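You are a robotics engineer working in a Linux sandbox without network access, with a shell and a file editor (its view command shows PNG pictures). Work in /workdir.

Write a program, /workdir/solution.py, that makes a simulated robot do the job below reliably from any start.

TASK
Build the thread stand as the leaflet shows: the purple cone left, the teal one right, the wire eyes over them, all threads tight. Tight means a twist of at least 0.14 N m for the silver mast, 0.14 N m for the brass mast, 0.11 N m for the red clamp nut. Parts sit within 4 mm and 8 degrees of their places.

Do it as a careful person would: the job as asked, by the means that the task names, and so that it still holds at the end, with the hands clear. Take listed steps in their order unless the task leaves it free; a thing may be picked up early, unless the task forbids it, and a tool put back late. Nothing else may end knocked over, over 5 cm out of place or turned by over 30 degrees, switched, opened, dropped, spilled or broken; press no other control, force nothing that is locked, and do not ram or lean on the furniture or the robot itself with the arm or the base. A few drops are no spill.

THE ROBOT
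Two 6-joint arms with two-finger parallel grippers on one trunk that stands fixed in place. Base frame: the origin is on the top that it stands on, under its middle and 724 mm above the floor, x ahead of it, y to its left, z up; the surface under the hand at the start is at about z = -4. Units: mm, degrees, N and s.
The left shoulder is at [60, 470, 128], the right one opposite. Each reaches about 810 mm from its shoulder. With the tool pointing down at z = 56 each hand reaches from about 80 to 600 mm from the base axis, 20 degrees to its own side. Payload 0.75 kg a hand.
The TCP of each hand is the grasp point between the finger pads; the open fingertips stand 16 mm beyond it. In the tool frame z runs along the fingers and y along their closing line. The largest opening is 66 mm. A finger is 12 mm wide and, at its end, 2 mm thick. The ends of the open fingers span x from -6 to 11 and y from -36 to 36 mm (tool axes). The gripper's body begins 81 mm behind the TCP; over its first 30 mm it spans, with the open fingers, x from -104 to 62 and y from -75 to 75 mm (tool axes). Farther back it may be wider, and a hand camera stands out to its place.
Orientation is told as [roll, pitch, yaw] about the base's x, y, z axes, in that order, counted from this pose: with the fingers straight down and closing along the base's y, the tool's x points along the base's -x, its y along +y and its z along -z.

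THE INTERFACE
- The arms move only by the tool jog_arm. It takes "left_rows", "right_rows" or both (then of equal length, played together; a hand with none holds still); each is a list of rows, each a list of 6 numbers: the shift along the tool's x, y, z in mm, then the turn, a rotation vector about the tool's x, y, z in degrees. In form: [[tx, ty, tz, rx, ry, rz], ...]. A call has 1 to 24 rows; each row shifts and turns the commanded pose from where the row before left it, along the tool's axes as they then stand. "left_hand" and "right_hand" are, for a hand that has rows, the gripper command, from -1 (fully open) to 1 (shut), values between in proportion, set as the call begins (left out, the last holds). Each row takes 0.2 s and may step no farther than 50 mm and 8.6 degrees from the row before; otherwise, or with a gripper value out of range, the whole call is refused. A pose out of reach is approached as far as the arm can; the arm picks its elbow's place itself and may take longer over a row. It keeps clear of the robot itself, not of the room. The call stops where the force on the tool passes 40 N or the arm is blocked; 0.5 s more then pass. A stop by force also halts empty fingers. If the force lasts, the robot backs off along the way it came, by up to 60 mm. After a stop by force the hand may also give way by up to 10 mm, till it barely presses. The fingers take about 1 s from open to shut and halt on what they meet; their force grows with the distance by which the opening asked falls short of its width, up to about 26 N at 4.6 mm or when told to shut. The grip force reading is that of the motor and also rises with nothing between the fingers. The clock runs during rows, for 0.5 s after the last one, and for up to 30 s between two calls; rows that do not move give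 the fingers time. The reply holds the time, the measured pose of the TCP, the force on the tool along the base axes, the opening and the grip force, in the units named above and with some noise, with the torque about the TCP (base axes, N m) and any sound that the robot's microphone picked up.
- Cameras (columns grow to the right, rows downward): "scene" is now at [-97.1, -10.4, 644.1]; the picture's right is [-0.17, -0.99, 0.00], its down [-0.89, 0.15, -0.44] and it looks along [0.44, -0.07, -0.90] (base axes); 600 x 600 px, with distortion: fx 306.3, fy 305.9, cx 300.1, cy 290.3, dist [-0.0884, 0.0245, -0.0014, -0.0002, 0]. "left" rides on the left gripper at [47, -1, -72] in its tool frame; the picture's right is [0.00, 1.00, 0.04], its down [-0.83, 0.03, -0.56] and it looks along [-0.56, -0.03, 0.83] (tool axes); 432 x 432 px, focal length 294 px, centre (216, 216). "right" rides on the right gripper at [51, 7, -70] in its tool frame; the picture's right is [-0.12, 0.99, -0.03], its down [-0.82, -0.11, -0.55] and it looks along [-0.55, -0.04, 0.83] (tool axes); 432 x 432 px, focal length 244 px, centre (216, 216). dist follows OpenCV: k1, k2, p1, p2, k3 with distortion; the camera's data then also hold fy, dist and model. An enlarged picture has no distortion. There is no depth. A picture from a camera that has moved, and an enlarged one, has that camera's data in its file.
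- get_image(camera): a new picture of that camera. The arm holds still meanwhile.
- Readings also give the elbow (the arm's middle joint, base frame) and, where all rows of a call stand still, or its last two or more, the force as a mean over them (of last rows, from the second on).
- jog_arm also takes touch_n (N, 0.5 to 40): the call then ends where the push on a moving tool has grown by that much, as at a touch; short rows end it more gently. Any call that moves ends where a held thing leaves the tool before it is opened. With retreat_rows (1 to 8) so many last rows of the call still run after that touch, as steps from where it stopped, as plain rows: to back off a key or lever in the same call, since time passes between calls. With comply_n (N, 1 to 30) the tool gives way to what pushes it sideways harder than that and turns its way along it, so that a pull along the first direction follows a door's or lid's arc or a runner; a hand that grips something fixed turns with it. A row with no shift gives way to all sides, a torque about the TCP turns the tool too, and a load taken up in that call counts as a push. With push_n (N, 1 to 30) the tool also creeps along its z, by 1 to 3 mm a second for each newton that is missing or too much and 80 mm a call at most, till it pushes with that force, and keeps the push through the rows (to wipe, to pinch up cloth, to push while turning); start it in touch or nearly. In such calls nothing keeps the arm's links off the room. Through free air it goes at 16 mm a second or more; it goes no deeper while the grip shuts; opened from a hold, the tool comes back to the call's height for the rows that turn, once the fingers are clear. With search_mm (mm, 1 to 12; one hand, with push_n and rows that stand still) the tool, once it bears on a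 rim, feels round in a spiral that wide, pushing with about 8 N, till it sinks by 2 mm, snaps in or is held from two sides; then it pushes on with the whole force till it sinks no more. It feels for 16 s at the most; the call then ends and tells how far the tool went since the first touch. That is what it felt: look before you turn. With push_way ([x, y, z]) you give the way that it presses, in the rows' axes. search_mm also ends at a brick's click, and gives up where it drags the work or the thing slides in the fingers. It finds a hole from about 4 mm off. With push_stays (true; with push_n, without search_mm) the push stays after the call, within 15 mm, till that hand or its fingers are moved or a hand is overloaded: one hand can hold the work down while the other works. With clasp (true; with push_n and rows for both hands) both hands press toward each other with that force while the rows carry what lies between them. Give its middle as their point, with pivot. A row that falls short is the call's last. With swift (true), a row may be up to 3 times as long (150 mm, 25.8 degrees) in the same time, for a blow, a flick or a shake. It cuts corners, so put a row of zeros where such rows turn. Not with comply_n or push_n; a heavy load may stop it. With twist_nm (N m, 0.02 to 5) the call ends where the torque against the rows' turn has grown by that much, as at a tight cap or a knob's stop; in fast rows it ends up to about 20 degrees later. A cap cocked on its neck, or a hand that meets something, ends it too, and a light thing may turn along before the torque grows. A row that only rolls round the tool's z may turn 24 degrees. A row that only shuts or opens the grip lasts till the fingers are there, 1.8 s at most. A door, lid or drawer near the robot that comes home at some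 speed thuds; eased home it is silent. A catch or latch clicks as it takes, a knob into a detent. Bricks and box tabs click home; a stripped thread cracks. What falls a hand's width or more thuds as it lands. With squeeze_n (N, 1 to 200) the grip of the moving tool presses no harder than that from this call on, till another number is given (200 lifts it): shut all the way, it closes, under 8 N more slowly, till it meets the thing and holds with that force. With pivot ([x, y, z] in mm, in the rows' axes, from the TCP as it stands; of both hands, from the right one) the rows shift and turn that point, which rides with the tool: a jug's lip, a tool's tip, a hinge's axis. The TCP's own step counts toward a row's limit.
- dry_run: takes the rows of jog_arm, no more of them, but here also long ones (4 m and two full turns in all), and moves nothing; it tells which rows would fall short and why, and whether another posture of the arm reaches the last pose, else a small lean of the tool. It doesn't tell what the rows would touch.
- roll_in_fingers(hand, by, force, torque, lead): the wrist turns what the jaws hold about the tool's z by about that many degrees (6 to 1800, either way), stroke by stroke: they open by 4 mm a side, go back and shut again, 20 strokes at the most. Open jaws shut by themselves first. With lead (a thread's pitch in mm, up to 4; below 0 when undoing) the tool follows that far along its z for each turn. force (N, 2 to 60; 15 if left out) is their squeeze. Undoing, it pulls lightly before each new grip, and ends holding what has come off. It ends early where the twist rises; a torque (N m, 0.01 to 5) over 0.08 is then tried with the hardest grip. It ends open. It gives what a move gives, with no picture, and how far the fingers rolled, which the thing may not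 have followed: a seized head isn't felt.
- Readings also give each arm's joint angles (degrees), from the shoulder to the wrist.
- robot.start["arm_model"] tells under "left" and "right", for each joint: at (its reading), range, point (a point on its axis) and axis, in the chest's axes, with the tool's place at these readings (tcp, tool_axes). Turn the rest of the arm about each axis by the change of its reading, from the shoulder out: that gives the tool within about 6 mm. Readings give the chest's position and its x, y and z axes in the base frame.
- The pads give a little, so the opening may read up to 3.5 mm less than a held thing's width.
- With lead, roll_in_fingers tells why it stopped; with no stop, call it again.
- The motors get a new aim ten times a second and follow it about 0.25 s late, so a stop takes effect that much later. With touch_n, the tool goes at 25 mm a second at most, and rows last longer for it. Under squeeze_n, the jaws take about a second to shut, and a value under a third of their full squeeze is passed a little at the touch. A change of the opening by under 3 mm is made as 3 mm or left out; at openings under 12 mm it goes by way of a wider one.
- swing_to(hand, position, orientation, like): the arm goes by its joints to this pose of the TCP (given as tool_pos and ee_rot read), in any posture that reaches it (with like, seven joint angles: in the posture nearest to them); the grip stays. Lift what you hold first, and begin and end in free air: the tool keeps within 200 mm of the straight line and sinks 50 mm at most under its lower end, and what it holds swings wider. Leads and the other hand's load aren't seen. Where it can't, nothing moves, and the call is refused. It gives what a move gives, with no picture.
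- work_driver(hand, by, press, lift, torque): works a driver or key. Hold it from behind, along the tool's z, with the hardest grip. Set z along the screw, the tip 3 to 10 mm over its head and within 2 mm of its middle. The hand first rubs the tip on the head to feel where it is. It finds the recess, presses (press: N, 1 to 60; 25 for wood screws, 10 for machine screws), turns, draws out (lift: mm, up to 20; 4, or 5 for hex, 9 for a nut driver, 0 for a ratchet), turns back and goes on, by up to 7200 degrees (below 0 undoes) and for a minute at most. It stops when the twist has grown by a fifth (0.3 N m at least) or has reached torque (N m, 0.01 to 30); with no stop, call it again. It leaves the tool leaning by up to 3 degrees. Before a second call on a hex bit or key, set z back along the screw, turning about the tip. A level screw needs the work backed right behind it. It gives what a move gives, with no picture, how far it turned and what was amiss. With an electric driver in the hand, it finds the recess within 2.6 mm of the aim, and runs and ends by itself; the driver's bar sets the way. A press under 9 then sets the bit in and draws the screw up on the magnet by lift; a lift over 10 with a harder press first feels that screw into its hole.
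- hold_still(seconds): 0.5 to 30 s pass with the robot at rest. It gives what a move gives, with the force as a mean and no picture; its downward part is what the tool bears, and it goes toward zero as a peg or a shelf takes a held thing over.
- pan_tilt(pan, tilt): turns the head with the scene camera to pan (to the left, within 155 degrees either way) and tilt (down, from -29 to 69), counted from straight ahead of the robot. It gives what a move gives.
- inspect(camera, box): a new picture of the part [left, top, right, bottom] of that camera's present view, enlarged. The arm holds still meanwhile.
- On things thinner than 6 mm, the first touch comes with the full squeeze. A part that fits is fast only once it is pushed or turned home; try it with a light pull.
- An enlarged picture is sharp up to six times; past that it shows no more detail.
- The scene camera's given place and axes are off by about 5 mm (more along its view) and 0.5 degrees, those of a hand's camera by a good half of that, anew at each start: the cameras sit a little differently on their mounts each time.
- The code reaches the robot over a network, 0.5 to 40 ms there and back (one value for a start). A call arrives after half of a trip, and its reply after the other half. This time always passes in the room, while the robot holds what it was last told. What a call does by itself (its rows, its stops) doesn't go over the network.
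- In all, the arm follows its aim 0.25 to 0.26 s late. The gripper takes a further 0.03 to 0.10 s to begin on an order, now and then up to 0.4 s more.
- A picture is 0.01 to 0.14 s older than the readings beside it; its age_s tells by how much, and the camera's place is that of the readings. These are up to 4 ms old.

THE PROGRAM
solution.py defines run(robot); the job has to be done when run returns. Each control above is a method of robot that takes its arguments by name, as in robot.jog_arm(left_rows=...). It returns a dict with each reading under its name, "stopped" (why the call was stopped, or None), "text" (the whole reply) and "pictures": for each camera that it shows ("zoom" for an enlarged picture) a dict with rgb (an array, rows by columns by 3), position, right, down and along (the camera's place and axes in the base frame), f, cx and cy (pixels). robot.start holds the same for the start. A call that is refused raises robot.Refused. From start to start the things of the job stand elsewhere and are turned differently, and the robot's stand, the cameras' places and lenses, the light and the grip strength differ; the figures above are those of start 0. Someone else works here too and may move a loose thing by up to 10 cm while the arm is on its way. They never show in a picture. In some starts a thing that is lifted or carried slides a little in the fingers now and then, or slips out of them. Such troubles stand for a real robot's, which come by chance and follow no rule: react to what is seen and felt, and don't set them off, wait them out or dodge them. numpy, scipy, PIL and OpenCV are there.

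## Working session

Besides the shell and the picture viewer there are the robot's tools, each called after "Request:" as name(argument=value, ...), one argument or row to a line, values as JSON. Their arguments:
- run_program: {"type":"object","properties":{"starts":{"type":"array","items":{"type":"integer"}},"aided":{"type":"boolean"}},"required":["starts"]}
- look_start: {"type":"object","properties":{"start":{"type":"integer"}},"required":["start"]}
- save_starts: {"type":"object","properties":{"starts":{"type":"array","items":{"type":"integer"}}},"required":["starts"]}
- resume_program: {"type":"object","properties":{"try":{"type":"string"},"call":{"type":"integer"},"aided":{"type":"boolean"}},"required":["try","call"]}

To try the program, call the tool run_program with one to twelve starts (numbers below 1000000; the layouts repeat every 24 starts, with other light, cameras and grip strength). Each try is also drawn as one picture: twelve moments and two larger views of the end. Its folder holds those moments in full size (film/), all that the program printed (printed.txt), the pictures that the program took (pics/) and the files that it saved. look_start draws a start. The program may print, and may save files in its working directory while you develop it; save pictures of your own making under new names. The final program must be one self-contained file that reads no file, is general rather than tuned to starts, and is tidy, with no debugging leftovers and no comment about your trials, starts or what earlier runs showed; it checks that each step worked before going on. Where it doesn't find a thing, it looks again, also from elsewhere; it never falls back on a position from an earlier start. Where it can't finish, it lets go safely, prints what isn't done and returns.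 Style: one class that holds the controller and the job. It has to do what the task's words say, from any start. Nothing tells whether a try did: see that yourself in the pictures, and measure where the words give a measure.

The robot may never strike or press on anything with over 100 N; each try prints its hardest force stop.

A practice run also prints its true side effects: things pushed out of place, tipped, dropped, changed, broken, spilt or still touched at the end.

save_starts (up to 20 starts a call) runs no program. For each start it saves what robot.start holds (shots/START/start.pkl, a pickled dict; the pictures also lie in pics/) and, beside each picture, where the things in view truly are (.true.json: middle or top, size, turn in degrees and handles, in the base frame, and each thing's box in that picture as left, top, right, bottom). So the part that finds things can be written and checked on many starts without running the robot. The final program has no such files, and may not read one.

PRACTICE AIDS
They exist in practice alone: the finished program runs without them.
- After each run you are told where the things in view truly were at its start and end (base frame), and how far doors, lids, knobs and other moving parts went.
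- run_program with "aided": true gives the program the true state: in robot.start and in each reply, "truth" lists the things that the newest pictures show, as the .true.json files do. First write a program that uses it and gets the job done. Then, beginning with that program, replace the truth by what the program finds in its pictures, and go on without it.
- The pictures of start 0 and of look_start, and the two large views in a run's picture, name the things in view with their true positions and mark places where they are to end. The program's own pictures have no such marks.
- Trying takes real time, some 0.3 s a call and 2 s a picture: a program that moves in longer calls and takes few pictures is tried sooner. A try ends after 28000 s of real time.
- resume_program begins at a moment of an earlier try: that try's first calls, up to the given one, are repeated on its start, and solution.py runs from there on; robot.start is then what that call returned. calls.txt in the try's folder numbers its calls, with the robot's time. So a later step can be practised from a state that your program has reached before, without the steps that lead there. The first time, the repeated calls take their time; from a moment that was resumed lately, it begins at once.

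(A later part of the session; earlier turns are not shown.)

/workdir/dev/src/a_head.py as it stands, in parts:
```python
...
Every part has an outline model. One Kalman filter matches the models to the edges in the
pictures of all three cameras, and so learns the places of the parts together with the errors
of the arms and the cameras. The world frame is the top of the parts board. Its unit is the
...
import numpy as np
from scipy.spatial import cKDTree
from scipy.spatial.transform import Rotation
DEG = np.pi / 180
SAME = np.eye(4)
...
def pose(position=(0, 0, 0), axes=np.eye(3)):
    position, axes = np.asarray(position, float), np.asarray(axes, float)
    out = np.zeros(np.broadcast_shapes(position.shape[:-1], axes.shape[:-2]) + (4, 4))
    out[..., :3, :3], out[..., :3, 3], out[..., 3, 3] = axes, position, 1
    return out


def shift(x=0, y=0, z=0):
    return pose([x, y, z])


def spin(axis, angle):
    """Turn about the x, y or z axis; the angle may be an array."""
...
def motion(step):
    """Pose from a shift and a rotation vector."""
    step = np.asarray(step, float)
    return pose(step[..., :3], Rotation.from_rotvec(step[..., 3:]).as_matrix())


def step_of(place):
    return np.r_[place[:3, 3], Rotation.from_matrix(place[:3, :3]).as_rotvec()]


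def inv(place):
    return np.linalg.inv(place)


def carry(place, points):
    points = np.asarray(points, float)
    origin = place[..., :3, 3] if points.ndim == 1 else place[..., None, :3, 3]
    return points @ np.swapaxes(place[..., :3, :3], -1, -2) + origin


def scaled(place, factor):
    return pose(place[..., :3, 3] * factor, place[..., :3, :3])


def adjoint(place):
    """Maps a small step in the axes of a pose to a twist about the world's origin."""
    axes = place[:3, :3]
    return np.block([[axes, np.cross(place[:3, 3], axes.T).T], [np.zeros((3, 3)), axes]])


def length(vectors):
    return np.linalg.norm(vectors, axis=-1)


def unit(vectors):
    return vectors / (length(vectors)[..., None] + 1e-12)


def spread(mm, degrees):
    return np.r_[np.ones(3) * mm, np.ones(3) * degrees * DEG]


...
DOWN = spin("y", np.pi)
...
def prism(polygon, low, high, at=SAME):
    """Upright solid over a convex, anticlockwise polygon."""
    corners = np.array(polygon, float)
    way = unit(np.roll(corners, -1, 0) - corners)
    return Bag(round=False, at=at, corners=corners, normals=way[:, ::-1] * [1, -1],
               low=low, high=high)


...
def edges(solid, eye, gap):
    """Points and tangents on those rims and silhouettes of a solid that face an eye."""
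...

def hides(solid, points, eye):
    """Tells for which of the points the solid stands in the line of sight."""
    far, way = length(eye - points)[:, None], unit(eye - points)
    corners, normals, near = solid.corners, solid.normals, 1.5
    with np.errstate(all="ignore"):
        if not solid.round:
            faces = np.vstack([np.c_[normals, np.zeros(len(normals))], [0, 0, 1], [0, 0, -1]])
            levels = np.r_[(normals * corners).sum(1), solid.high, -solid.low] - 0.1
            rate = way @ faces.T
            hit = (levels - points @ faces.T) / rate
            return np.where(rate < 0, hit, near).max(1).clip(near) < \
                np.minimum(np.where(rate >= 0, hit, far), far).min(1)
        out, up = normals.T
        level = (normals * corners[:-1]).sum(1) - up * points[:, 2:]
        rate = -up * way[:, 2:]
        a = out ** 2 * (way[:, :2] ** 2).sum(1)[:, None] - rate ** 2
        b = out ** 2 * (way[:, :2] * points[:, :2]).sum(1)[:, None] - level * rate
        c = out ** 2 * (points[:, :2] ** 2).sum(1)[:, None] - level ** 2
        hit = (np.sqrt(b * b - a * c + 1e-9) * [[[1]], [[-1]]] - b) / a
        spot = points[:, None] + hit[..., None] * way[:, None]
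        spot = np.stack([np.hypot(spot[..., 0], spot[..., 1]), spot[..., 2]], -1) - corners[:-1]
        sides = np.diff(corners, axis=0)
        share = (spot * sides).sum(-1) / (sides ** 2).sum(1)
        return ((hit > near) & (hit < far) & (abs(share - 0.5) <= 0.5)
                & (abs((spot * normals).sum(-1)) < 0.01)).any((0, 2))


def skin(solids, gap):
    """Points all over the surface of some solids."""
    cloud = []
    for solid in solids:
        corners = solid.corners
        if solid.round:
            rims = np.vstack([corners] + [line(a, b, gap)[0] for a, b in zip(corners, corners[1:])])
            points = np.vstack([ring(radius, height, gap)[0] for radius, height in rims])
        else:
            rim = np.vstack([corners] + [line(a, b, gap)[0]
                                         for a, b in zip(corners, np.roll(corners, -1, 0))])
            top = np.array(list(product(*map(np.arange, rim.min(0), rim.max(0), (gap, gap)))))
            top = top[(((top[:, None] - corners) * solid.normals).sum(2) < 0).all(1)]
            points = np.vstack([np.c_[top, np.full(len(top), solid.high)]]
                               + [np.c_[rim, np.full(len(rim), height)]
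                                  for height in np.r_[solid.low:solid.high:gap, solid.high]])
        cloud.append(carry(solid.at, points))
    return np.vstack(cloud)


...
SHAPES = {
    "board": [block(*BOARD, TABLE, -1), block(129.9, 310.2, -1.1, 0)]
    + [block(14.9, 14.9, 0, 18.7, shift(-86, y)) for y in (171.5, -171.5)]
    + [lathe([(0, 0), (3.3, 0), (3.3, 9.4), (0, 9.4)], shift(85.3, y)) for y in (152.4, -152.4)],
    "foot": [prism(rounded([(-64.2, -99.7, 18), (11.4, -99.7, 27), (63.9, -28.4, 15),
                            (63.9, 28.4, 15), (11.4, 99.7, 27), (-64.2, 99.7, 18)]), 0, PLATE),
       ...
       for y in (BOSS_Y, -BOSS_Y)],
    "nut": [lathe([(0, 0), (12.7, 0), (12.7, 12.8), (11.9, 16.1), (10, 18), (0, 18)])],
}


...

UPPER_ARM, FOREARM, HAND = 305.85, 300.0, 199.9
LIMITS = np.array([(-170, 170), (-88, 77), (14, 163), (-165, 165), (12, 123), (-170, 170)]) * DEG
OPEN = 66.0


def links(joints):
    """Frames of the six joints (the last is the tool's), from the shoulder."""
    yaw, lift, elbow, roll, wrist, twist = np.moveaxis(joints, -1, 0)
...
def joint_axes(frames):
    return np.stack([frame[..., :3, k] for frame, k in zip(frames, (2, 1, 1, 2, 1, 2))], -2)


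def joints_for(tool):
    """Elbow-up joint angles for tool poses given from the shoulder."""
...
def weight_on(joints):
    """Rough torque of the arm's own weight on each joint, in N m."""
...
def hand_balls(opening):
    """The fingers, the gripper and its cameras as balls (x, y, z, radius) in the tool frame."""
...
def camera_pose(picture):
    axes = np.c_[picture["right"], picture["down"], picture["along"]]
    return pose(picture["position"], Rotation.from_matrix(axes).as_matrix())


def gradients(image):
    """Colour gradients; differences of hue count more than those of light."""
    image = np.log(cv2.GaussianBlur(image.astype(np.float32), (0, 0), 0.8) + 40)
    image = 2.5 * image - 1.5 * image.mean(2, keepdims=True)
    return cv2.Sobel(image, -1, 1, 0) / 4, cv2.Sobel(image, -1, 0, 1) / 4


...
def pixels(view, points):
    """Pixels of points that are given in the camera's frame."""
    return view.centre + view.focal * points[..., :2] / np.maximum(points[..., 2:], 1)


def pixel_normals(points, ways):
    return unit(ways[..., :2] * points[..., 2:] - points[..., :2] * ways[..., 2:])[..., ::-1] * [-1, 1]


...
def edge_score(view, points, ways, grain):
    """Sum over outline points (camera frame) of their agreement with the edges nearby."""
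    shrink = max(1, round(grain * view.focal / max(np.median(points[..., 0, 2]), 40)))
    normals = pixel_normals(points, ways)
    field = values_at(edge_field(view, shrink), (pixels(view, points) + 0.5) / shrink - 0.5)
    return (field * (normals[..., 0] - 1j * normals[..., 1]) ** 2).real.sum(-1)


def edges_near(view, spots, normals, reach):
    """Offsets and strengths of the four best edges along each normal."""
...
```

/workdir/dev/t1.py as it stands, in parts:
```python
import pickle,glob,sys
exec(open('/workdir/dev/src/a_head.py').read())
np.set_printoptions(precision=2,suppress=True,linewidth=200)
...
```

```bash
cd /workdir && python - <<'EOF'
import re
s=open('dev/src/a_head.py').read()
s=s.replace("UPPER_ARM, FOREARM, HAND = 305.85, 300.0, 199.9","UPPER_ARM, FOREARM, HAND = 305.9, 300.0, 199.7")
s=s.replace("from scipy.spatial import cKDTree","from scipy.linalg import block_diag\nfrom scipy.spatial import cKDTree")
s=s.replace('''def hides(solid''','''def outline_of(solids, eye, gap):
    """The edges of several solids, in their common frame."""
    found = [edges(solid, carry(inv(solid.at), eye), gap) for solid in solids]
    return (np.vstack([carry(solid.at, points) for solid, (points, _) in zip(solids, found)]),
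            np.vstack([turned(solid.at, ways) for solid, (_, ways) in zip(solids, found)]))


def hides(solid''')
s=s.replace('''    """Tells for which of the points the solid stands in the line of sight."""
''','''    """Tells for which of the points the solid stands in the line of sight."""
    points, eye = carry(inv(solid.at), points), carry(inv(solid.at), eye)
''')
s=s.replace('''def carry(place, points):
    points = np.asarray(points, float)
    origin = place[..., :3, 3] if points.ndim == 1 else place[..., None, :3, 3]
    return points @ np.swapaxes(place[..., :3, :3], -1, -2) + origin
''','''def turned(place, vectors):
    return np.asarray(vectors, float) @ np.swapaxes(place[..., :3, :3], -1, -2)


def carry(place, points):
    origin = place[..., :3, 3] if np.ndim(points) == 1 else place[..., None, :3, 3]
    return turned(place, points) + origin
''')
s=s.replace('''def skin(solids''','''def behind_balls(balls, points, eye):
    """Tells for which of the points one of the balls stands in the line of sight."""
    way, centres = unit(points - eye), balls[:, :3] - eye
    along = way @ centres.T
    nearest = np.clip(along, 0, length(points - eye)[:, None])
    return (length(centres) ** 2 + nearest * (nearest - 2 * along) < balls[:, 3] ** 2).any(1)


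def skin(solids''')
s=s.replace('''(10, 18), (0, 18)])],
}''','''(10, 18), (0, 18)])],
    "leaflet": [prism([(-96, 0), (96, 0), (0, 265)], -210, 210, spin("x", 90 * DEG))],
}''')
open('dev/src/a_head.py','w').write(s)
EOF
cat > dev/src/b_filter.py <<'EOF'


class ThreadStandBuilder:
    """The controller and the job."""

    def __init__(self, robot):
        self.robot, self.unknowns, self.cov = robot, [], np.zeros((0, 0))
        self.scale = self.unknown(np.ones(1), [0.03])
        self.base = self.unknown(SAME, np.r_[8, 8, 8, np.array([0.2, 0.2, 2]) * DEG])
        self.head = self.new_camera("scene", None, spread(6, 0.6))
        self.arms = [self.new_arm("left", 1), self.new_arm("right", -1)]
        self.things = []
        self.board = self.new_thing("parts board", "board")
        self.foot = self.new_thing("foot", "foot")
        self.leaflet = self.new_thing("leaflet", "leaflet")
        self.parts = [self.new_thing(*entry) for entry in (
            ("silver mast", "silver", "grey"), ("brass mast", "brass", "yellow"),
            ("spindle", "spindle", "wood"), ("spindle", "spindle", "wood"),
            ("saucer", "saucer", "black"), ("saucer", "saucer", "black"),
            ("purple cone", "cone", "purple"), ("teal cone", "cone", "teal"),
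            ("guide bar", "bar", "black"), ("clamp nut", "nut", "red"))]

    def new_camera(self, name, holder, sigma):
        picture = self.robot.start["pictures"][name]
        link = inv(holder.reading if holder else SAME) @ camera_pose(picture)
        return Bag(name=name, holder=holder, link=link, own=self.unknown(SAME, sigma),
                   size=len(picture["rgb"]), focal=picture["f"],
                   centre=np.array([picture["cx"], picture["cy"]]),
                   bulge=picture.get("dist", (0, 0))[:2])

    def new_arm(self, name, side):
        arm = Bag(name=name, side=side, shoulder=shift(60, side * 470, 127.8), lead=np.zeros(6),
                  root=self.unknown(SAME, spread(7, 0.4)), play=self.unknown(SAME, PLAY),
                  offsets=self.unknown(np.zeros(6), np.array([1, 1, 1, 2.5, 2.5, 2.5]) * DEG),
                  flex=self.unknown(np.zeros(6), np.array([0, 0.15, 0.25, 0.5, 0.5, 0]) * DEG))
        self.read(arm, self.robot.start)
        arm.camera = self.new_camera(name, arm, spread(3, 0.3))
        return arm

    def new_thing(self, name, kind, colour=None):
        cloud = skin(SHAPES[kind], 10 if kind in ("board", "leaflet") else 4)
        middle = (cloud.min(0) + cloud.max(0)) / 2
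        self.things.append(Bag(name=name, kind=kind, colour=colour, solids=SHAPES[kind], cloud=cloud,
                               middle=middle, radius=length(cloud - middle).max(), holder=None,
                               own=self.unknown(SAME, np.zeros(6)), known=False, fitted=False))
        return self.things[-1]

    def read(self, arm, reply):
        axes = Rotation.from_euler("xyz", reply[arm.name + "_ee_rot"], degrees=True).as_matrix()
        arm.reading = pose(reply[arm.name + "_tool_pos"], axes) @ DOWN
        arm.joints = joints_for(inv(arm.shoulder) @ arm.reading)
        arm.opening = reply[arm.name + "_grip_width"]
        arm.force = np.array(reply[arm.name + "_wrist_force"])
        arm.torque = np.array(reply[arm.name + "_ft_torque"])

    # ------------------------------------------------------------ the filter

    def unknown(self, value, sigma):
        """Adds a pose or a vector to the filter's state."""
        start, self.cov = len(self.cov), block_diag(self.cov, np.diag(np.square(sigma)))
        self.unknowns.append(Bag(value=value, span=slice(start, len(self.cov))))
        return self.unknowns[-1]

    def nudge(self, step):
        for item in self.unknowns:
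            part = step[item.span]
            item.value = item.value @ motion(part) if item.value.ndim == 2 else item.value + part

    def doubt(self, item, sigma, about=SAME, keep=1.0):
        """Adds uncertainty to a pose, along the axes of a frame that is given from that pose."""
        noise = adjoint(about) * sigma
        self.cov[item.span] *= keep
        self.cov[:, item.span] *= keep
        self.cov[item.span, item.span] += noise @ noise.T

    def cov_root(self):
        return np.linalg.cholesky(self.cov + 1e-10 * np.eye(len(self.cov)))

    def belief(self):
        return [item.value for item in self.unknowns], self.cov.copy()

    def believe(self, belief):
        for item, value in zip(self.unknowns, belief[0]):
            item.value = value
        self.cov = belief[1].copy()

    def suppose(self, thing, place, sigma, holder=None, about=None):
        """Starts a thing's estimate afresh, loose in the world or riding in a hand."""
        thing.known, thing.holder = True, holder
        thing.own.value = inv(self.place(holder) if holder else SAME) @ place
        about = pose(place[:3, 3]) if about is None else about
        self.doubt(thing.own, sigma, inv(place) @ about, keep=0)

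    def extend(self, frame, link, item):
        """Goes on from a frame along a piece of the robot and through an uncertain pose."""
        place, slopes = frame[0], frame[1].copy()
        slopes[:3, self.scale.span.start] += turned(place, link[:3, 3])
        place = place @ scaled(link, self.scale.value) @ item.value
        slopes[:, item.span] = adjoint(place)
        return place, slopes

    def frame(self, item):
        """The world pose of a tool, camera or thing, and its twists by each state variable."""
        world = SAME, np.zeros((6, len(self.cov)))
        base = self.extend(world, SAME, self.base)
        if hasattr(item, "solids"):
            return self.extend(self.frame(item.holder) if item.holder else world, SAME, item.own)
        if hasattr(item, "focal"):
            return self.extend(self.frame(item.holder) if item.holder else base, item.link, item.own)
        root, slopes = self.extend(base, item.shoulder, item.root)
        torque = weight_on(item.joints)
        bones = np.array(links(item.joints + item.offsets.value + item.flex.value * torque))
        placed = root @ scaled(bones, self.scale.value)
        axes = joint_axes(placed)
        slopes[:, item.offsets.span] = np.c_[np.cross(placed[:, :3, 3], axes), axes].T
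        slopes[:, item.flex.span] = slopes[:, item.offsets.span] * torque
        return self.extend((root, slopes), bones[-1], item.play)

    def place(self, item):
        return self.frame(item)[0]

    def middle(self, thing):
        return carry(self.place(thing), thing.middle)

    def root(self, arm):
        return self.base.value @ scaled(arm.shoulder, self.scale.value) @ arm.root.value

    def joints_at(self, arm, tool):
        """The joint readings at which the tool truly is at the given world poses."""
        joints = joints_for(scaled(inv(self.root(arm)) @ tool @ inv(arm.play.value),
                                   1 / self.scale.value))
        return joints - arm.offsets.value - arm.flex.value * weight_on(joints - arm.offsets.value)

    def bones(self, arm, joints):
        """World frames of the joints at the given readings; the last is the tool's."""
        joints = joints + arm.offsets.value + arm.flex.value * weight_on(joints)
        frames = self.root(arm) @ scaled(np.array(links(joints)), self.scale.value)
        frames[-1] = frames[-1] @ arm.play.value
        return frames

    def body(self, arm, joints, hand):
        """The arm and the given balls of its hand as balls in the world."""
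        frames = self.bones(arm, joints)
        pieces = [(frames[link], balls * self.scale.value)
                  for link, balls in (*ARM_BALLS.items(), (5, hand))]
        centres = np.concatenate([carry(frame, balls[:, :3]) for frame, balls in pieces], -2)
        radii = np.concatenate([balls[:, 3:] for _, balls in pieces])
        return np.concatenate([centres, radii + 0 * centres[..., :1]], -1)
EOF
cat > dev/src/c_vision.py <<'EOF'

    # ------------------------------------------------------------ seeing

    def view(self, camera, centre=None, radius=0):
        """A picture enlarged around a ball in the world, or a hand camera's whole picture."""
        if centre is None:
            picture = self.robot.get_image(camera=camera.name)["pictures"][camera.name]
        else:
            local = carry(inv(self.place(camera)), centre)
            depth = max(local[2], 1)
            ray = np.clip(local[:2] / depth, -1.3, 1.3)
            ray *= 1 + np.dot(camera.bulge, (ray @ ray) ** np.array([1, 2]))
            half = np.clip(radius * camera.focal / depth, camera.size / 12, camera.size / 2 - 2)
            middle = np.clip(camera.centre + camera.focal * ray, half, camera.size - half)
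            box = np.r_[middle - half, middle + half].round(1).tolist()
            picture = self.robot.inspect(camera=camera.name, box=box)["pictures"]["zoom"]
        if arm := camera.holder:
            arm.reading = camera_pose(picture) @ inv(camera.link)
            arm.joints = joints_for(inv(arm.shoulder) @ arm.reading)
        rgb = np.ascontiguousarray(picture["rgb"], np.uint8)
        return Bag(camera=camera, rgb=rgb, focal=picture["f"], fields={}, slopes=gradients(rgb),
                   centre=np.array([picture["cx"], picture["cy"]]) - 0.5,
                   light=cv2.GaussianBlur(rgb.mean(2, dtype=np.float32), (0, 0), 0.8) + 40)

    def visible(self, view, points):
        """Tells which world points are in a picture and hidden by no thing and no arm."""
        camera = self.place(view.camera)
        eye, local = camera[:3, 3], carry(inv(camera), points)
        seen = (local[:, 2] > 20) & (abs(pixels(view, local) / len(view.rgb) - 0.5) < 0.485).all(1)
        for arm in self.arms:
            balls = self.body(arm, arm.joints, hand_balls(arm.opening))
            ahead = carry(inv(camera), balls[:, :3])[:, 2] > balls[:, 3]
            seen[seen] = ~behind_balls(balls[ahead], points[seen], eye)
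        for thing in self.things:
            if thing.known:
                back = inv(self.place(thing))
                inside, from_eye = carry(back, points), carry(back, eye)
                near = seen & behind_balls(np.r_[thing.middle, thing.radius][None], inside, from_eye)
                for solid in thing.solids if near.any() else ():
                    seen[near] &= ~hides(solid, inside[near], from_eye)
        return seen

    def outlines(self, views, things, gap=5):
        """What each picture should show of each thing, as points some pixels apart."""
        found = []
        for view in views:
            eye, drawn = self.place(view.camera)[:3, 3], []
            for thing in things:
                place = self.place(thing)
                from_eye = carry(inv(place), eye)
                apart = max(gap * length(from_eye - thing.middle) / view.focal, thing.radius / 50, 1)
                points, ways = outline_of(thing.solids, from_eye, apart)
                drawn.append((points, ways, carry(place, points)))
            seen = np.split(self.visible(view, np.vstack([entry[2] for entry in drawn])),
                            np.cumsum([len(entry[0]) for entry in drawn]))
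            found += [Bag(view=view, thing=thing, points=points[keep], ways=ways[keep])
                      for thing, (points, ways, _), keep in zip(things, drawn, seen) if keep.sum() > 5]
        return found

    def project(self, outlines):
        """Brings outlines into their cameras' frames, with their twists by the state."""
        for outline in outlines:
            camera, camera_slopes = self.frame(outline.view.camera)
            place, slopes = self.frame(outline.thing)
            outline.local = carry(inv(camera) @ place, outline.points)
            outline.along = turned(inv(camera) @ place, outline.ways)
            outline.slopes = adjoint(inv(camera)) @ (slopes - camera_slopes)

    def search(self, views, things):
        """Moves the estimate to where the outlines match best, by sampling its uncertainty."""
        outlines, root = self.outlines(views, things), self.cov_root()
        self.project(outlines)
        for outline in outlines:
            stride = 1 + len(outline.local) // (30 + int(outline.thing.radius / 3))
            outline.local, outline.along = outline.local[::stride], outline.along[::stride]
            twists = (outline.slopes @ root).T[:, None]
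            outline.moves = twists[..., :3] + np.cross(twists[..., 3:], outline.local)
            outline.turns = np.cross(twists[..., 3:], outline.along)
        if not outlines:
            return
        moves = np.hstack([outline.moves.reshape(len(root), -1) for outline in outlines])
        sizes, axes = np.linalg.eigh(moves @ moves.T / moves.shape[1])
        sizes, axes = sizes[-9:], axes[:, -9:]
        mean, cov, random = np.zeros(9), np.eye(9), np.random.default_rng(0)
        for _ in range(12):
            blur = np.sqrt(sizes @ np.diag(cov))
            if blur < 0.7:
                break
            tries = random.multivariate_normal(mean, 1.5 * cov, 1500)
            score, steps = -0.5 * (tries ** 2).sum(1), tries @ axes.T
            for outline in outlines:
                score += edge_score(outline.view, outline.local + np.tensordot(steps, outline.moves, 1),
                                    outline.along + np.tensordot(steps, outline.turns, 1),
                                    np.clip(blur / 2.5, 0.8, 8))
            best = tries[np.argsort(-score)[:25]]
            mean, cov = best[:12].mean(0), 0.85 * np.cov(best.T) + 0.15 * cov
        self.nudge(root @ axes @ mean)

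    def fit(self, views, things, reaches=(4, 2.5, 1.5)):
        """Updates the filter with the edges found near the outlines, and rates each match."""
        outlines, root = self.outlines(views, things), self.cov_root()
        total, information = np.zeros(len(root)), np.eye(len(root))
        for reach in reaches if outlines else ():
            self.project(outlines)
            rows, offsets, strengths, wide, fine, weights = (
                np.concatenate(column) for column in zip(*(measure(item, reach) for item in outlines)))
            rows, step = rows @ root, np.zeros(len(root))
            for share in (1, 0.75, 0.5, 0.25, 0, 0):
                sigma = fine * np.maximum(wide / fine, 1) ** share
                odds = strengths * np.exp(-0.5 * ((offsets.T - rows @ step) / sigma).T ** 2)
                trust = odds.sum(1) / (odds.sum(1) + 0.15)
                wanted = (odds * offsets).sum(1) / (odds.sum(1) + 1e-12)
                weighted = rows.T * (weights * trust / sigma ** 2)
                information = np.eye(len(root)) + weighted @ rows
                step = np.linalg.solve(information, weighted @ wanted - total)
            total += step
            self.nudge(root @ step)
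        self.cov = root @ np.linalg.solve(information, root.T)
        self.rate(outlines, things)

    def rate(self, outlines, things):
        """Notes for each thing how many outline points show, and which share of them on edges."""
        self.project(outlines)
        for thing in things:
            hits = [[]]
            for outline in outlines:
                if outline.thing is thing:
                    _, offsets, strengths, _, fine, _ = measure(outline, 1)
                    hits.append((np.minimum(2 * strengths, 1) * (abs(offsets.T) < 1.8 * fine).T).max(1))
            hits = np.concatenate(hits)
            thing.shown, thing.match = len(hits), hits.sum() / max(len(hits), 1)

    def find_board(self):
        """Finds the board and the foot, which fixes the world frame."""
        view = self.view(self.head, (240, 0, 0), 560)
        camera = self.place(self.head)
        eye = camera[:3, 3] - (240, 0, 0)
        points, ways = outline_of(self.board.solids, eye, 20)
        spots = grid(np.arange(100, 450, 8), np.arange(-240, 240, 8), [7])
        best = (-np.inf, SAME)
        for yaw in np.arange(-60, 60, 2) * DEG:
            places = pose(spots) @ spin("z", yaw)
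            seen = inv(camera) @ places
            scores = edge_score(view, carry(seen, points), turned(seen, ways), 6)
            best = max(best, (scores.max(), places[scores.argmax()]), key=lambda entry: entry[0])
        self.base.value = inv(best[1])
        self.suppose(self.board, SAME, np.zeros(6))
        self.search([view], [self.board])
        self.fit([view], [self.board], (8, 4))
        self.suppose(self.foot, shift(45), [15, 15, 0, 0, 0, 8 * DEG])
        views = [self.view(self.head, (0, y, 0), 170) for y in (0, 190, -190)]
        self.search(views[:1], [self.foot])
        self.fit(views, [self.board, self.foot])
        if min(self.board.match, self.foot.match) < 0.3:
            raise RuntimeError("the board with the foot was not found")
EOF
cat >> dev/src/a_head.py <<'EOF'


def measure(outline, reach):
    """Filter rows of a projected outline, with the edges within so many millimetres of it."""
    view, local = outline.view, outline.local
    density, normals = view.focal / local[:, 2], pixel_normals(local, outline.along)
    span = int(np.clip(reach * np.median(density), 2, 40) + 1)
    offsets, strengths = edges_near(view, pixels(view, local), normals, span)
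    pull = np.c_[normals, -(normals * local[:, :2]).sum(1) / local[:, 2]] * density[:, None]
    weight = min(1, (6 + outline.thing.radius / 8) / len(local))
    return (np.c_[pull, np.cross(local, pull)] @ outline.slopes, offsets, strengths,
            reach * density / 2, np.hypot(0.5, 0.3 * density), np.full(len(local), weight))
EOF
python - <<'EOF'
s=open('/workdir/dev/src/a_head.py').read()
s=s.replace('''OPEN = 66.0
''','''OPEN = 66.0
PLAY = spread(0.7, 0.15)
ARM_BALLS = {link: np.array([(0, 0, z, radius) for z in np.linspace(0, end, count)])
             for link, end, count, radius in ((1, 260, 5, 60), (2, 300, 8, 42))}
''')
s=s.replace('''def spread(mm''','''def grid(*ranges):
    return np.stack(np.meshgrid(*ranges, indexing="ij"), -1).reshape(-1, len(ranges)).astype(float)


def spread(mm''')
s=s.replace("top = np.array(list(product(*map(np.arange, rim.min(0), rim.max(0), (gap, gap)))))","top = grid(*map(np.arange, rim.min(0), rim.max(0), (gap, gap)))")
open('/workdir/dev/src/a_head.py','w').write(s)
EOF
cat > dev/tools.py <<'EOF'
# exec'd after the solution source: offline robot + overlays
import pickle,glob,sys,time
from PIL import Image
np.set_printoptions(precision=1,suppress=True,linewidth=200)
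class Offline:
    class Refused(Exception): pass
    def __init__(s,f):
        st,r,s.truth,s.pics=pickle.load(open(f,'rb'))
        s.start=dict(r,pictures={c:s.pics[c][0] for c in s.pics}); s.n=0
    def get_image(s,camera): return {'pictures':{camera:s.pics[camera][0]}}
    def inspect(s,camera,box):
        s.n+=1
        p=s.pics[camera][0]; n=len(p['rgb']); k=n/(box[2]-box[0]); m=(np.array(box[:2])+box[2:])/2
        ray=(m-[p['cx'],p['cy']])/p['f']; r0=ray.copy()
        for _ in range(8): ray=r0/(1+np.dot(p.get('dist',(0,0))[:2],(ray@ray)**np.array([1,2])))
        f=p['f']*k; c=n/2-f*ray; best=None
        srcs=sorted([z for z in s.pics[camera] if 'dist' not in z],key=lambda z:z['f'])
        def warp(z):
            a=f/z['f']; im=z['rgb'] if a>.8 else cv2.GaussianBlur(z['rgb'],(0,0),.4/a)
            M=np.array([[a,0,c[0]-.5-a*(z['cx']-.5)],[0,a,c[1]-.5-a*(z['cy']-.5)]])
            return cv2.warpAffine(im,M,(n,n),flags=cv2.INTER_CUBIC,borderMode=cv2.BORDER_REPLICATE).astype(np.float32),cv2.warpAffine(np.minimum(cv2.distanceTransform(np.pad(np.ones((n-2,n-2),np.uint8),1),cv2.DIST_C,3)/25,1),M,(n,n))[...,None]
        out=warp(srcs[0])[0]
        for z in srcs[1:]:
            if z['f']>1.8*f: continue
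            im,w=warp(z)
            if w.sum()>100: out+=w*(im*(out*w).sum((0,1))/(im*w).sum((0,1))-out)
        q={kk:v for kk,v in p.items() if kk not in('dist','fy')}; q.update(rgb=out.clip(0,255).astype(np.uint8),f=f,cx=c[0],cy=c[1])
        return {'pictures':{'zoom':q}}
def overlay(B,v,size=None,label=''):
    k=2; im=cv2.resize(v.rgb,None,fx=k,fy=k,interpolation=cv2.INTER_CUBIC)
    O=B.outlines([v],[t for t in B.things if t.known]); B.project(O)
    for o in O:
        _,off,st,_,fine,_=measure(o,1); hit=(np.minimum(2*st,1)*(abs(off.T)<1.8*fine).T).max(1)
        for u,h in zip((pixels(v,o.local)+.5)*k-.5,hit): cv2.circle(im,tuple(int(x) for x in np.rint(u*8)),13,(0,255,0) if h>.5 else (255,0,255),-1,cv2.LINE_AA,3)
    if size: im=cv2.resize(im,(size,size),interpolation=cv2.INTER_AREA)
    cv2.putText(im,label,(4,16),0,.5,(255,255,0),1,cv2.LINE_AA)
    return im
def sheet(ims,cols,out='/workdir/pics/m.png'):
    ims=list(ims)
    while len(ims)%cols: ims.append(ims[0]*0)
    Image.fromarray(np.vstack([np.hstack(ims[i:i+cols]) for i in range(0,len(ims),cols)])).save(out)
def true_world(truth):
    "truth centres in the board frame, model units"
    b=[t for t in truth if 'board' in t['name']][0]; k=b['size'][0]/629
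    T=shift(b['centre'][0],b['centre'][1],b['foot_top_z'][0]+11.3*k)@spin('z',(b['yaw']%180-90)*DEG)
    return [(t['name'],carry(inv(T),t['centre'])/k,t.get('tilt'),t.get('yaw',0)-(b['yaw']%180-90)) for t in truth if 'centre' in t],k,T
KEY={'silver mast':'silver','brass mast':'brass','spindle':'spindle','saucer':'saucer','purple cone':'purple s','teal cone':'teal s','guide bar':'guide','clamp nut':'nut','foot':'foot','leaflet':'leaflet'}
EOF
cat > dev/load.py <<'EOF'
import glob,os
os.environ['OPENBLAS_NUM_THREADS']='1'
exec(compile(''.join(open(f).read() for f in sorted(glob.glob('/workdir/dev/src/*.py'))),'SRC','exec'))
exec(open('/workdir/dev/tools.py').read())
EOF
cat > dev/t2.py <<'EOF'
exec(open('/workdir/dev/load.py').read())
ims=[];cols={}
for f in sorted(glob.glob('runs/010_start*/survey.pkl')):
    R=Offline(f); t0=time.time(); B=ThreadStandBuilder(R); B.find_board(); tw,k,T=true_world(R.truth)
    print(f[9:16],'%.1fs'%(time.time()-t0),'match %.2f %.2f'%(B.board.match,B.foot.match),'k %.3f %.3f'%(B.scale.value[0],1/k),step_of(B.place(B.foot))/spread(1,1),step_of(scaled(T,1/k)@B.base.value)/spread(1,1))
    if len(ims)<4: ims.append(overlay(B,B.view(B.head,(0,100,0),230),700,f[9:16]))
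    vs=[B.view(B.head,(0,y,0),290) for y in (200,-200)]
    for n,c,tilt,yaw in tw:
        v=vs[int(c[1]<0)]
        if 'saucer' in n: c=c+[0,14,0]
        if 'guide' in n: continue
        u=np.rint(pixels(v,carry(inv(B.place(B.head)),c))).astype(int)
        if u.min()>0 and u.max()<598: cols.setdefault(n,[]).append(cv2.cvtColor(v.rgb[u[1]-1:u[1]+2,u[0]-1:u[0]+2].mean((0,1),keepdims=True).astype(np.float32),cv2.COLOR_RGB2HSV)[0,0]*[1,100,1])
for n,c in cols.items(): print(n,np.percentile(c,[0,20,80,100],axis=0).T.round().astype(int).tolist())
sheet(ims,2)
EOF
python dev/t2.py
```

```text
start0/ 6.3s match 0.79 0.81 k 1.007 1.000 [45.4 -0.  -0.   0.   0.  -0. ] [-0.2 -6.   0.1  0.  -0.1  0.1]Traceback (most recent call last):
  File "/workdir/dev/t2.py", line 4, in <module>
    R=Offline(f); t0=time.time(); B=ThreadStandBuilder(R); B.find_board(); tw,k,T=true_world(R.truth)
                                                                                  ~~~~~~~~~~^^^^^^^^^
  File "<string>", line 44, in true_world
IndexError: list index out of range
```

View /workdir/pics/m.png

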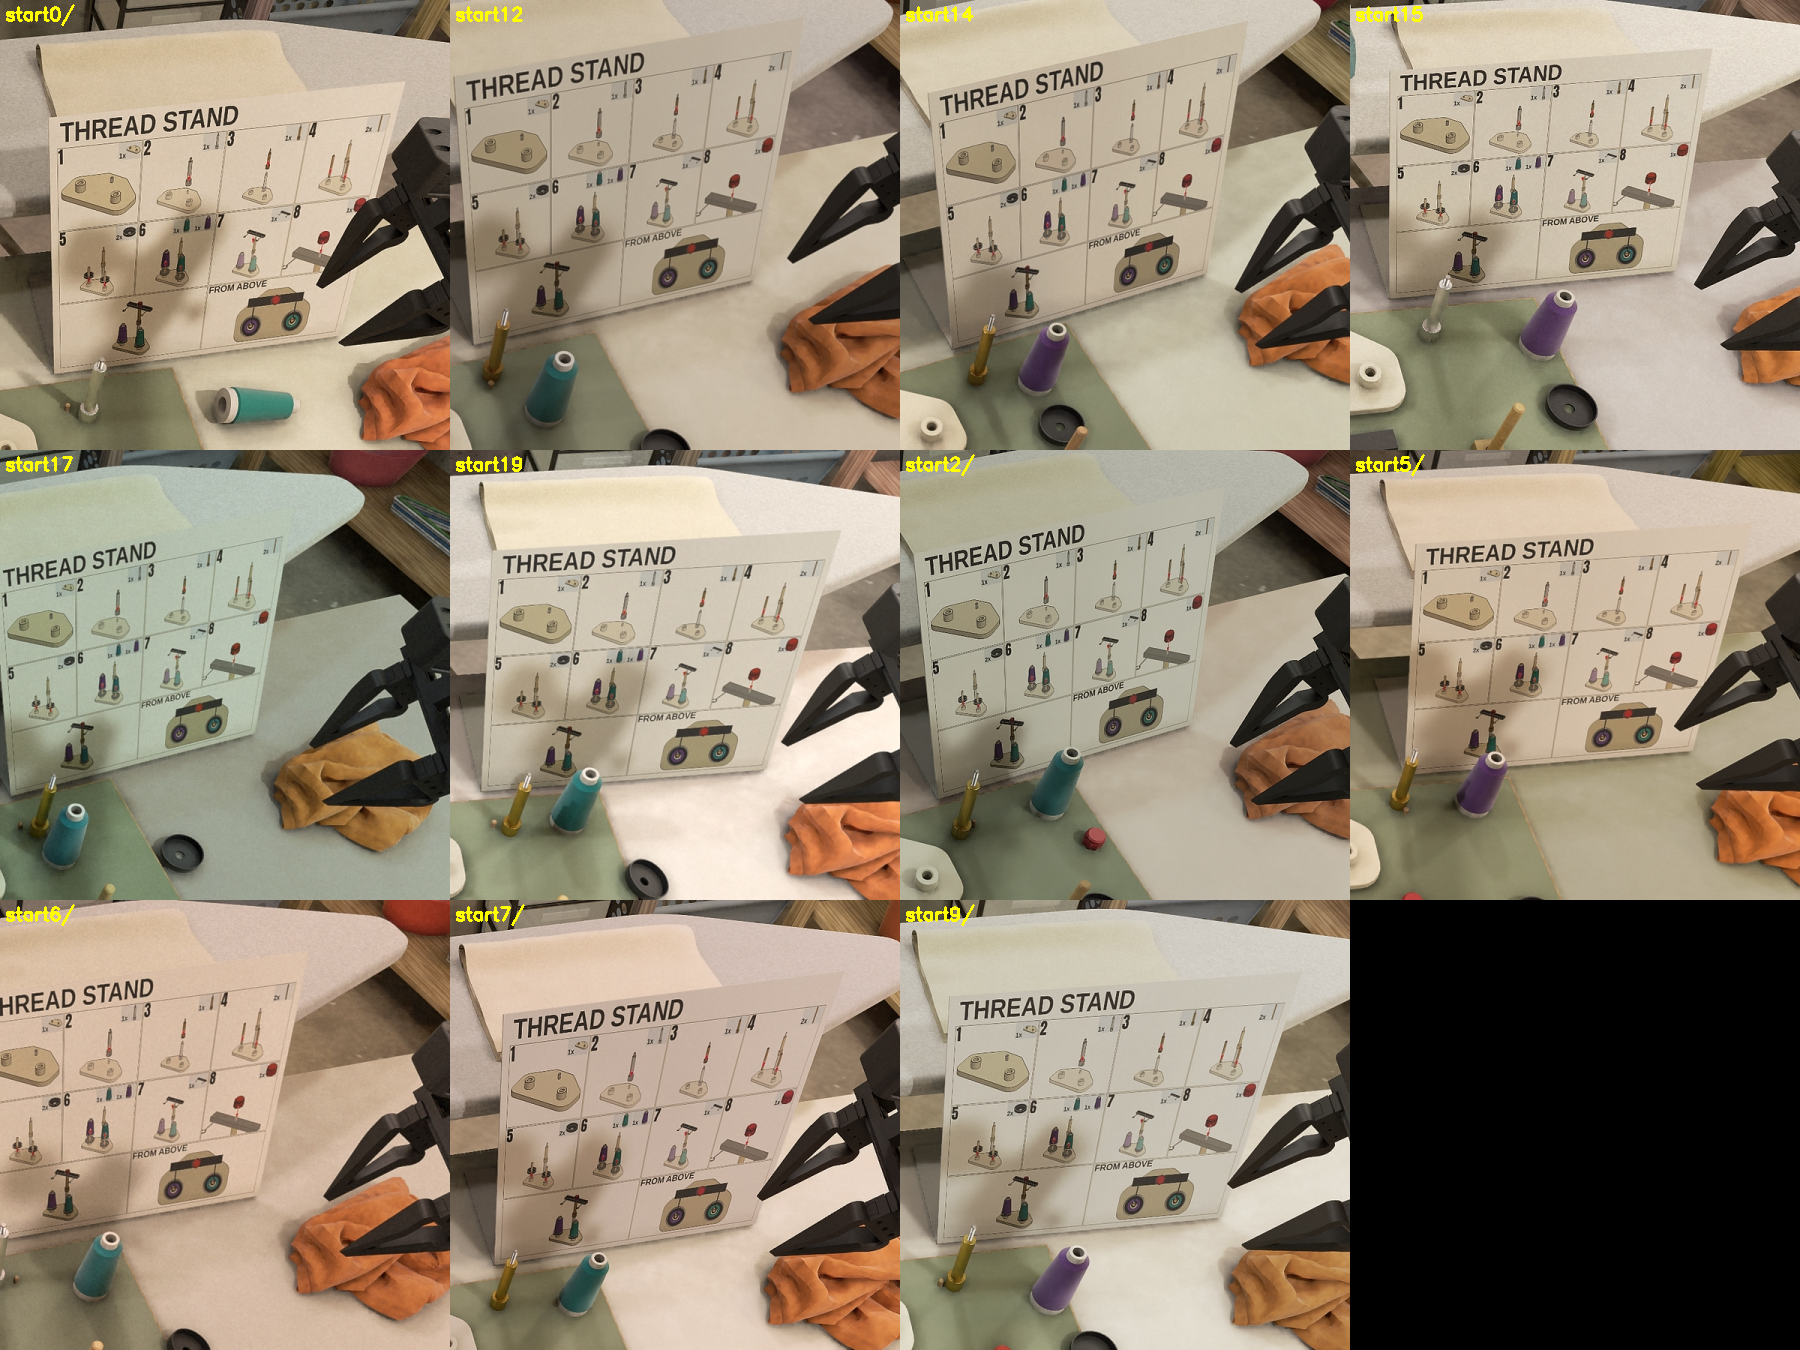

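```bash
cd /workdir && python - <<'EOF'
s=open('dev/tools.py').read()
s=s.replace('''    b=[t for t in truth if 'board' in t['name']][0]; k=b['size'][0]/629
    T=shift(b['centre'][0],b['centre'][1],b['foot_top_z'][0]+11.3*k)@spin('z',(b['yaw']%180-90)*DEG)
''','''    b=[t for t in truth if 'stand foot' in t['name']][0]; k=b['size'][0]/200
    T=shift(b['centre'][0],b['centre'][1],b['foot_top_z'][0])@spin('z',(b['yaw']%180-90)*DEG)@shift(-45.2*k)
''')
open('dev/tools.py','w').write(s)
EOF
python dev/t2.py
```

```text
start0/ 6.2s match 0.79 0.81 k 1.007 1.000 [45.4 -0.  -0.   0.   0.  -0. ] [-0.4 -7.  -0.2  0.  -0.1  0.1]
start12 6.2s match 0.77 0.75 k 0.971 0.971 [45.5 -0.2  0.   0.  -0.   0.1] [-10.6 -10.   -2.2  -0.1  -0.1  -0.5]
start14 6.1s match 0.80 0.72 k 0.968 0.980 [45.5 -0.2 -0.  -0.   0.   0.1] [ 2.6  4.9 -2.7  0.1 -0.2  0.2]
start15 6.2s match 0.78 0.74 k 1.001 0.990 [45.5 -0.1 -0.   0.   0.   0.1] [-5.4  6.8 -2.7  0.  -0.  -0.2]Traceback (most recent call last):
  File "/workdir/dev/t2.py", line 4, in <module>
    R=Offline(f); t0=time.time(); B=ThreadStandBuilder(R); B.find_board(); tw,k,T=true_world(R.truth)
                                                                                  ~~~~~~~~~~^^^^^^^^^
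  File "<string>", line 44, in true_world
IndexError: list index out of range
```

```bash
cd /workdir && python - <<'EOF'
s=open('dev/tools.py').read()
s=s.replace('''s.pics}); s.n=0
''','''s.pics}); s.n=0
        s.truth=s.truth+[t for t in st['truth'] if not any(t['name']==u['name'] and np.linalg.norm(np.subtract(t.get('centre',0),u.get('centre',0)))<120 for u in s.truth)]
''')
open('dev/tools.py','w').write(s)
import pickle,glob
for f in sorted(glob.glob('runs/010_start*/survey.pkl')):
    s,r,t,o=pickle.load(open(f,'rb')); print(f,len(t),len(s['truth']),[x['name'] for x in s['truth'] if 'stand' in x['name']])
EOF
python dev/t2.py
```

```text
runs/010_start0/survey.pkl 14 15 ['thread stand foot', 'thread stand parts board']
runs/010_start12/survey.pkl 13 15 ['thread stand foot', 'thread stand parts board']
runs/010_start14/survey.pkl 14 15 ['thread stand foot', 'thread stand parts board']
runs/010_start15/survey.pkl 14 13 ['thread stand foot', 'thread stand parts board']
runs/010_start17/survey.pkl 12 15 ['thread stand foot', 'thread stand parts board']
runs/010_start19/survey.pkl 12 16 ['thread stand foot', 'thread stand parts board']
runs/010_start2/survey.pkl 14 15 ['thread stand foot', 'thread stand parts board']
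runs/010_start5/survey.pkl 14 15 ['thread stand foot', 'thread stand parts board']
runs/010_start6/survey.pkl 12 15 ['thread stand foot', 'thread stand parts board']
runs/010_start7/survey.pkl 14 13 []
runs/010_start9/survey.pkl 13 15 ['thread stand foot', 'thread stand parts board']
start0/ 6.4s match 0.79 0.81 k 1.007 1.000 [45.4 -0.  -0.   0.   0.  -0. ] [-0.4 -7.  -0.2  0.  -0.1  0.1]
start12 6.4s match 0.77 0.75 k 0.971 0.971 [45.5 -0.2  0.   0.  -0.   0.1] [-10.6 -10.   -2.2  -0.1  -0.1  -0.5]
start14 6.3s match 0.80 0.72 k 0.968 0.980 [45.5 -0.2 -0.  -0.   0.   0.1] [ 2.6  4.9 -2.7  0.1 -0.2  0.2]
start15 6.5s match 0.78 0.74 k 1.001 0.990 [45.5 -0.1 -0.   0.   0.   0.1] [-5.4  6.8 -2.7  0.  -0.  -0.2]
start17 6.8s match 0.84 0.78 k 0.988 0.966 [45.3 -0.1 -0.   0.  -0.   0. ] [-8.  -0.2 -3.6  0.  -0.1  0.1]
start19 6.8s match 0.83 0.73 k 0.997 0.995 [45.6  0.  -0.  -0.  -0.   0.1] [-0.6  4.  -4.2  0.1  0.   0.3]
start2/ 6.6s match 0.81 0.80 k 0.968 0.962 [45.4 -0.1  0.  -0.   0.   0.2] [-3.   7.6 -0.2  0.  -0.1  0.5]
start5/ 6.5s match 0.70 0.78 k 1.008 1.020 [44.9 -0.7  0.  -0.  -0.   0.1] [-11.    4.2   4.3   0.   -0.1  -0.3]
start6/ 6.4s match 0.86 0.75 k 0.993 0.985 [45.6 -0.1  0.  -0.  -0.   0. ] [-0.5 -0.  -1.8  0.  -0.1  0.6]
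start7/ 6.3s match 0.81 0.76 k 1.004 1.015 [45.4 -0.  -0.  -0.   0.   0.1] [ 0.4 -3.6  1.6 -0.  -0.1  0.3]
start9/ 6.2s match 0.81 0.76 k 0.986 0.976 [45.5  0.  -0.   0.   0.   0.1] [ 1.  -1.5 -4.6 -0.  -0.  -0.3]
wooden spindle [[30, 31, 38, 46], [46, 49, 57, 64], [97, 122, 170, 188]]
cone saucer [[19, 23, 38, 233], [4, 11, 20, 22], [33, 47, 75, 94]]
purple serger cone [[269, 285, 302, 323], [21, 29, 37, 43], [61, 79, 106, 112]]
teal serger cone [[160, 165, 173, 180], [34, 41, 54, 58], [58, 68, 107, 126]]
silver mast [[36, 45, 62, 84], [18, 22, 31, 32], [93, 104, 129, 165]]
brass mast [[36, 40, 46, 54], [68, 74, 77, 84], [76, 96, 108, 111]]
red clamp nut [[0, 3, 8, 11], [50, 64, 70, 74], [114, 143, 185, 192]]
leaflet [[32, 35, 52, 93], [9, 10, 20, 32], [154, 180, 203, 205]]
thread stand foot [[29, 36, 51, 81], [10, 13, 20, 23], [187, 198, 228, 229]]
thread stand parts board [[29, 37, 49, 79], [10, 13, 21, 26], [186, 196, 225, 229]]
```

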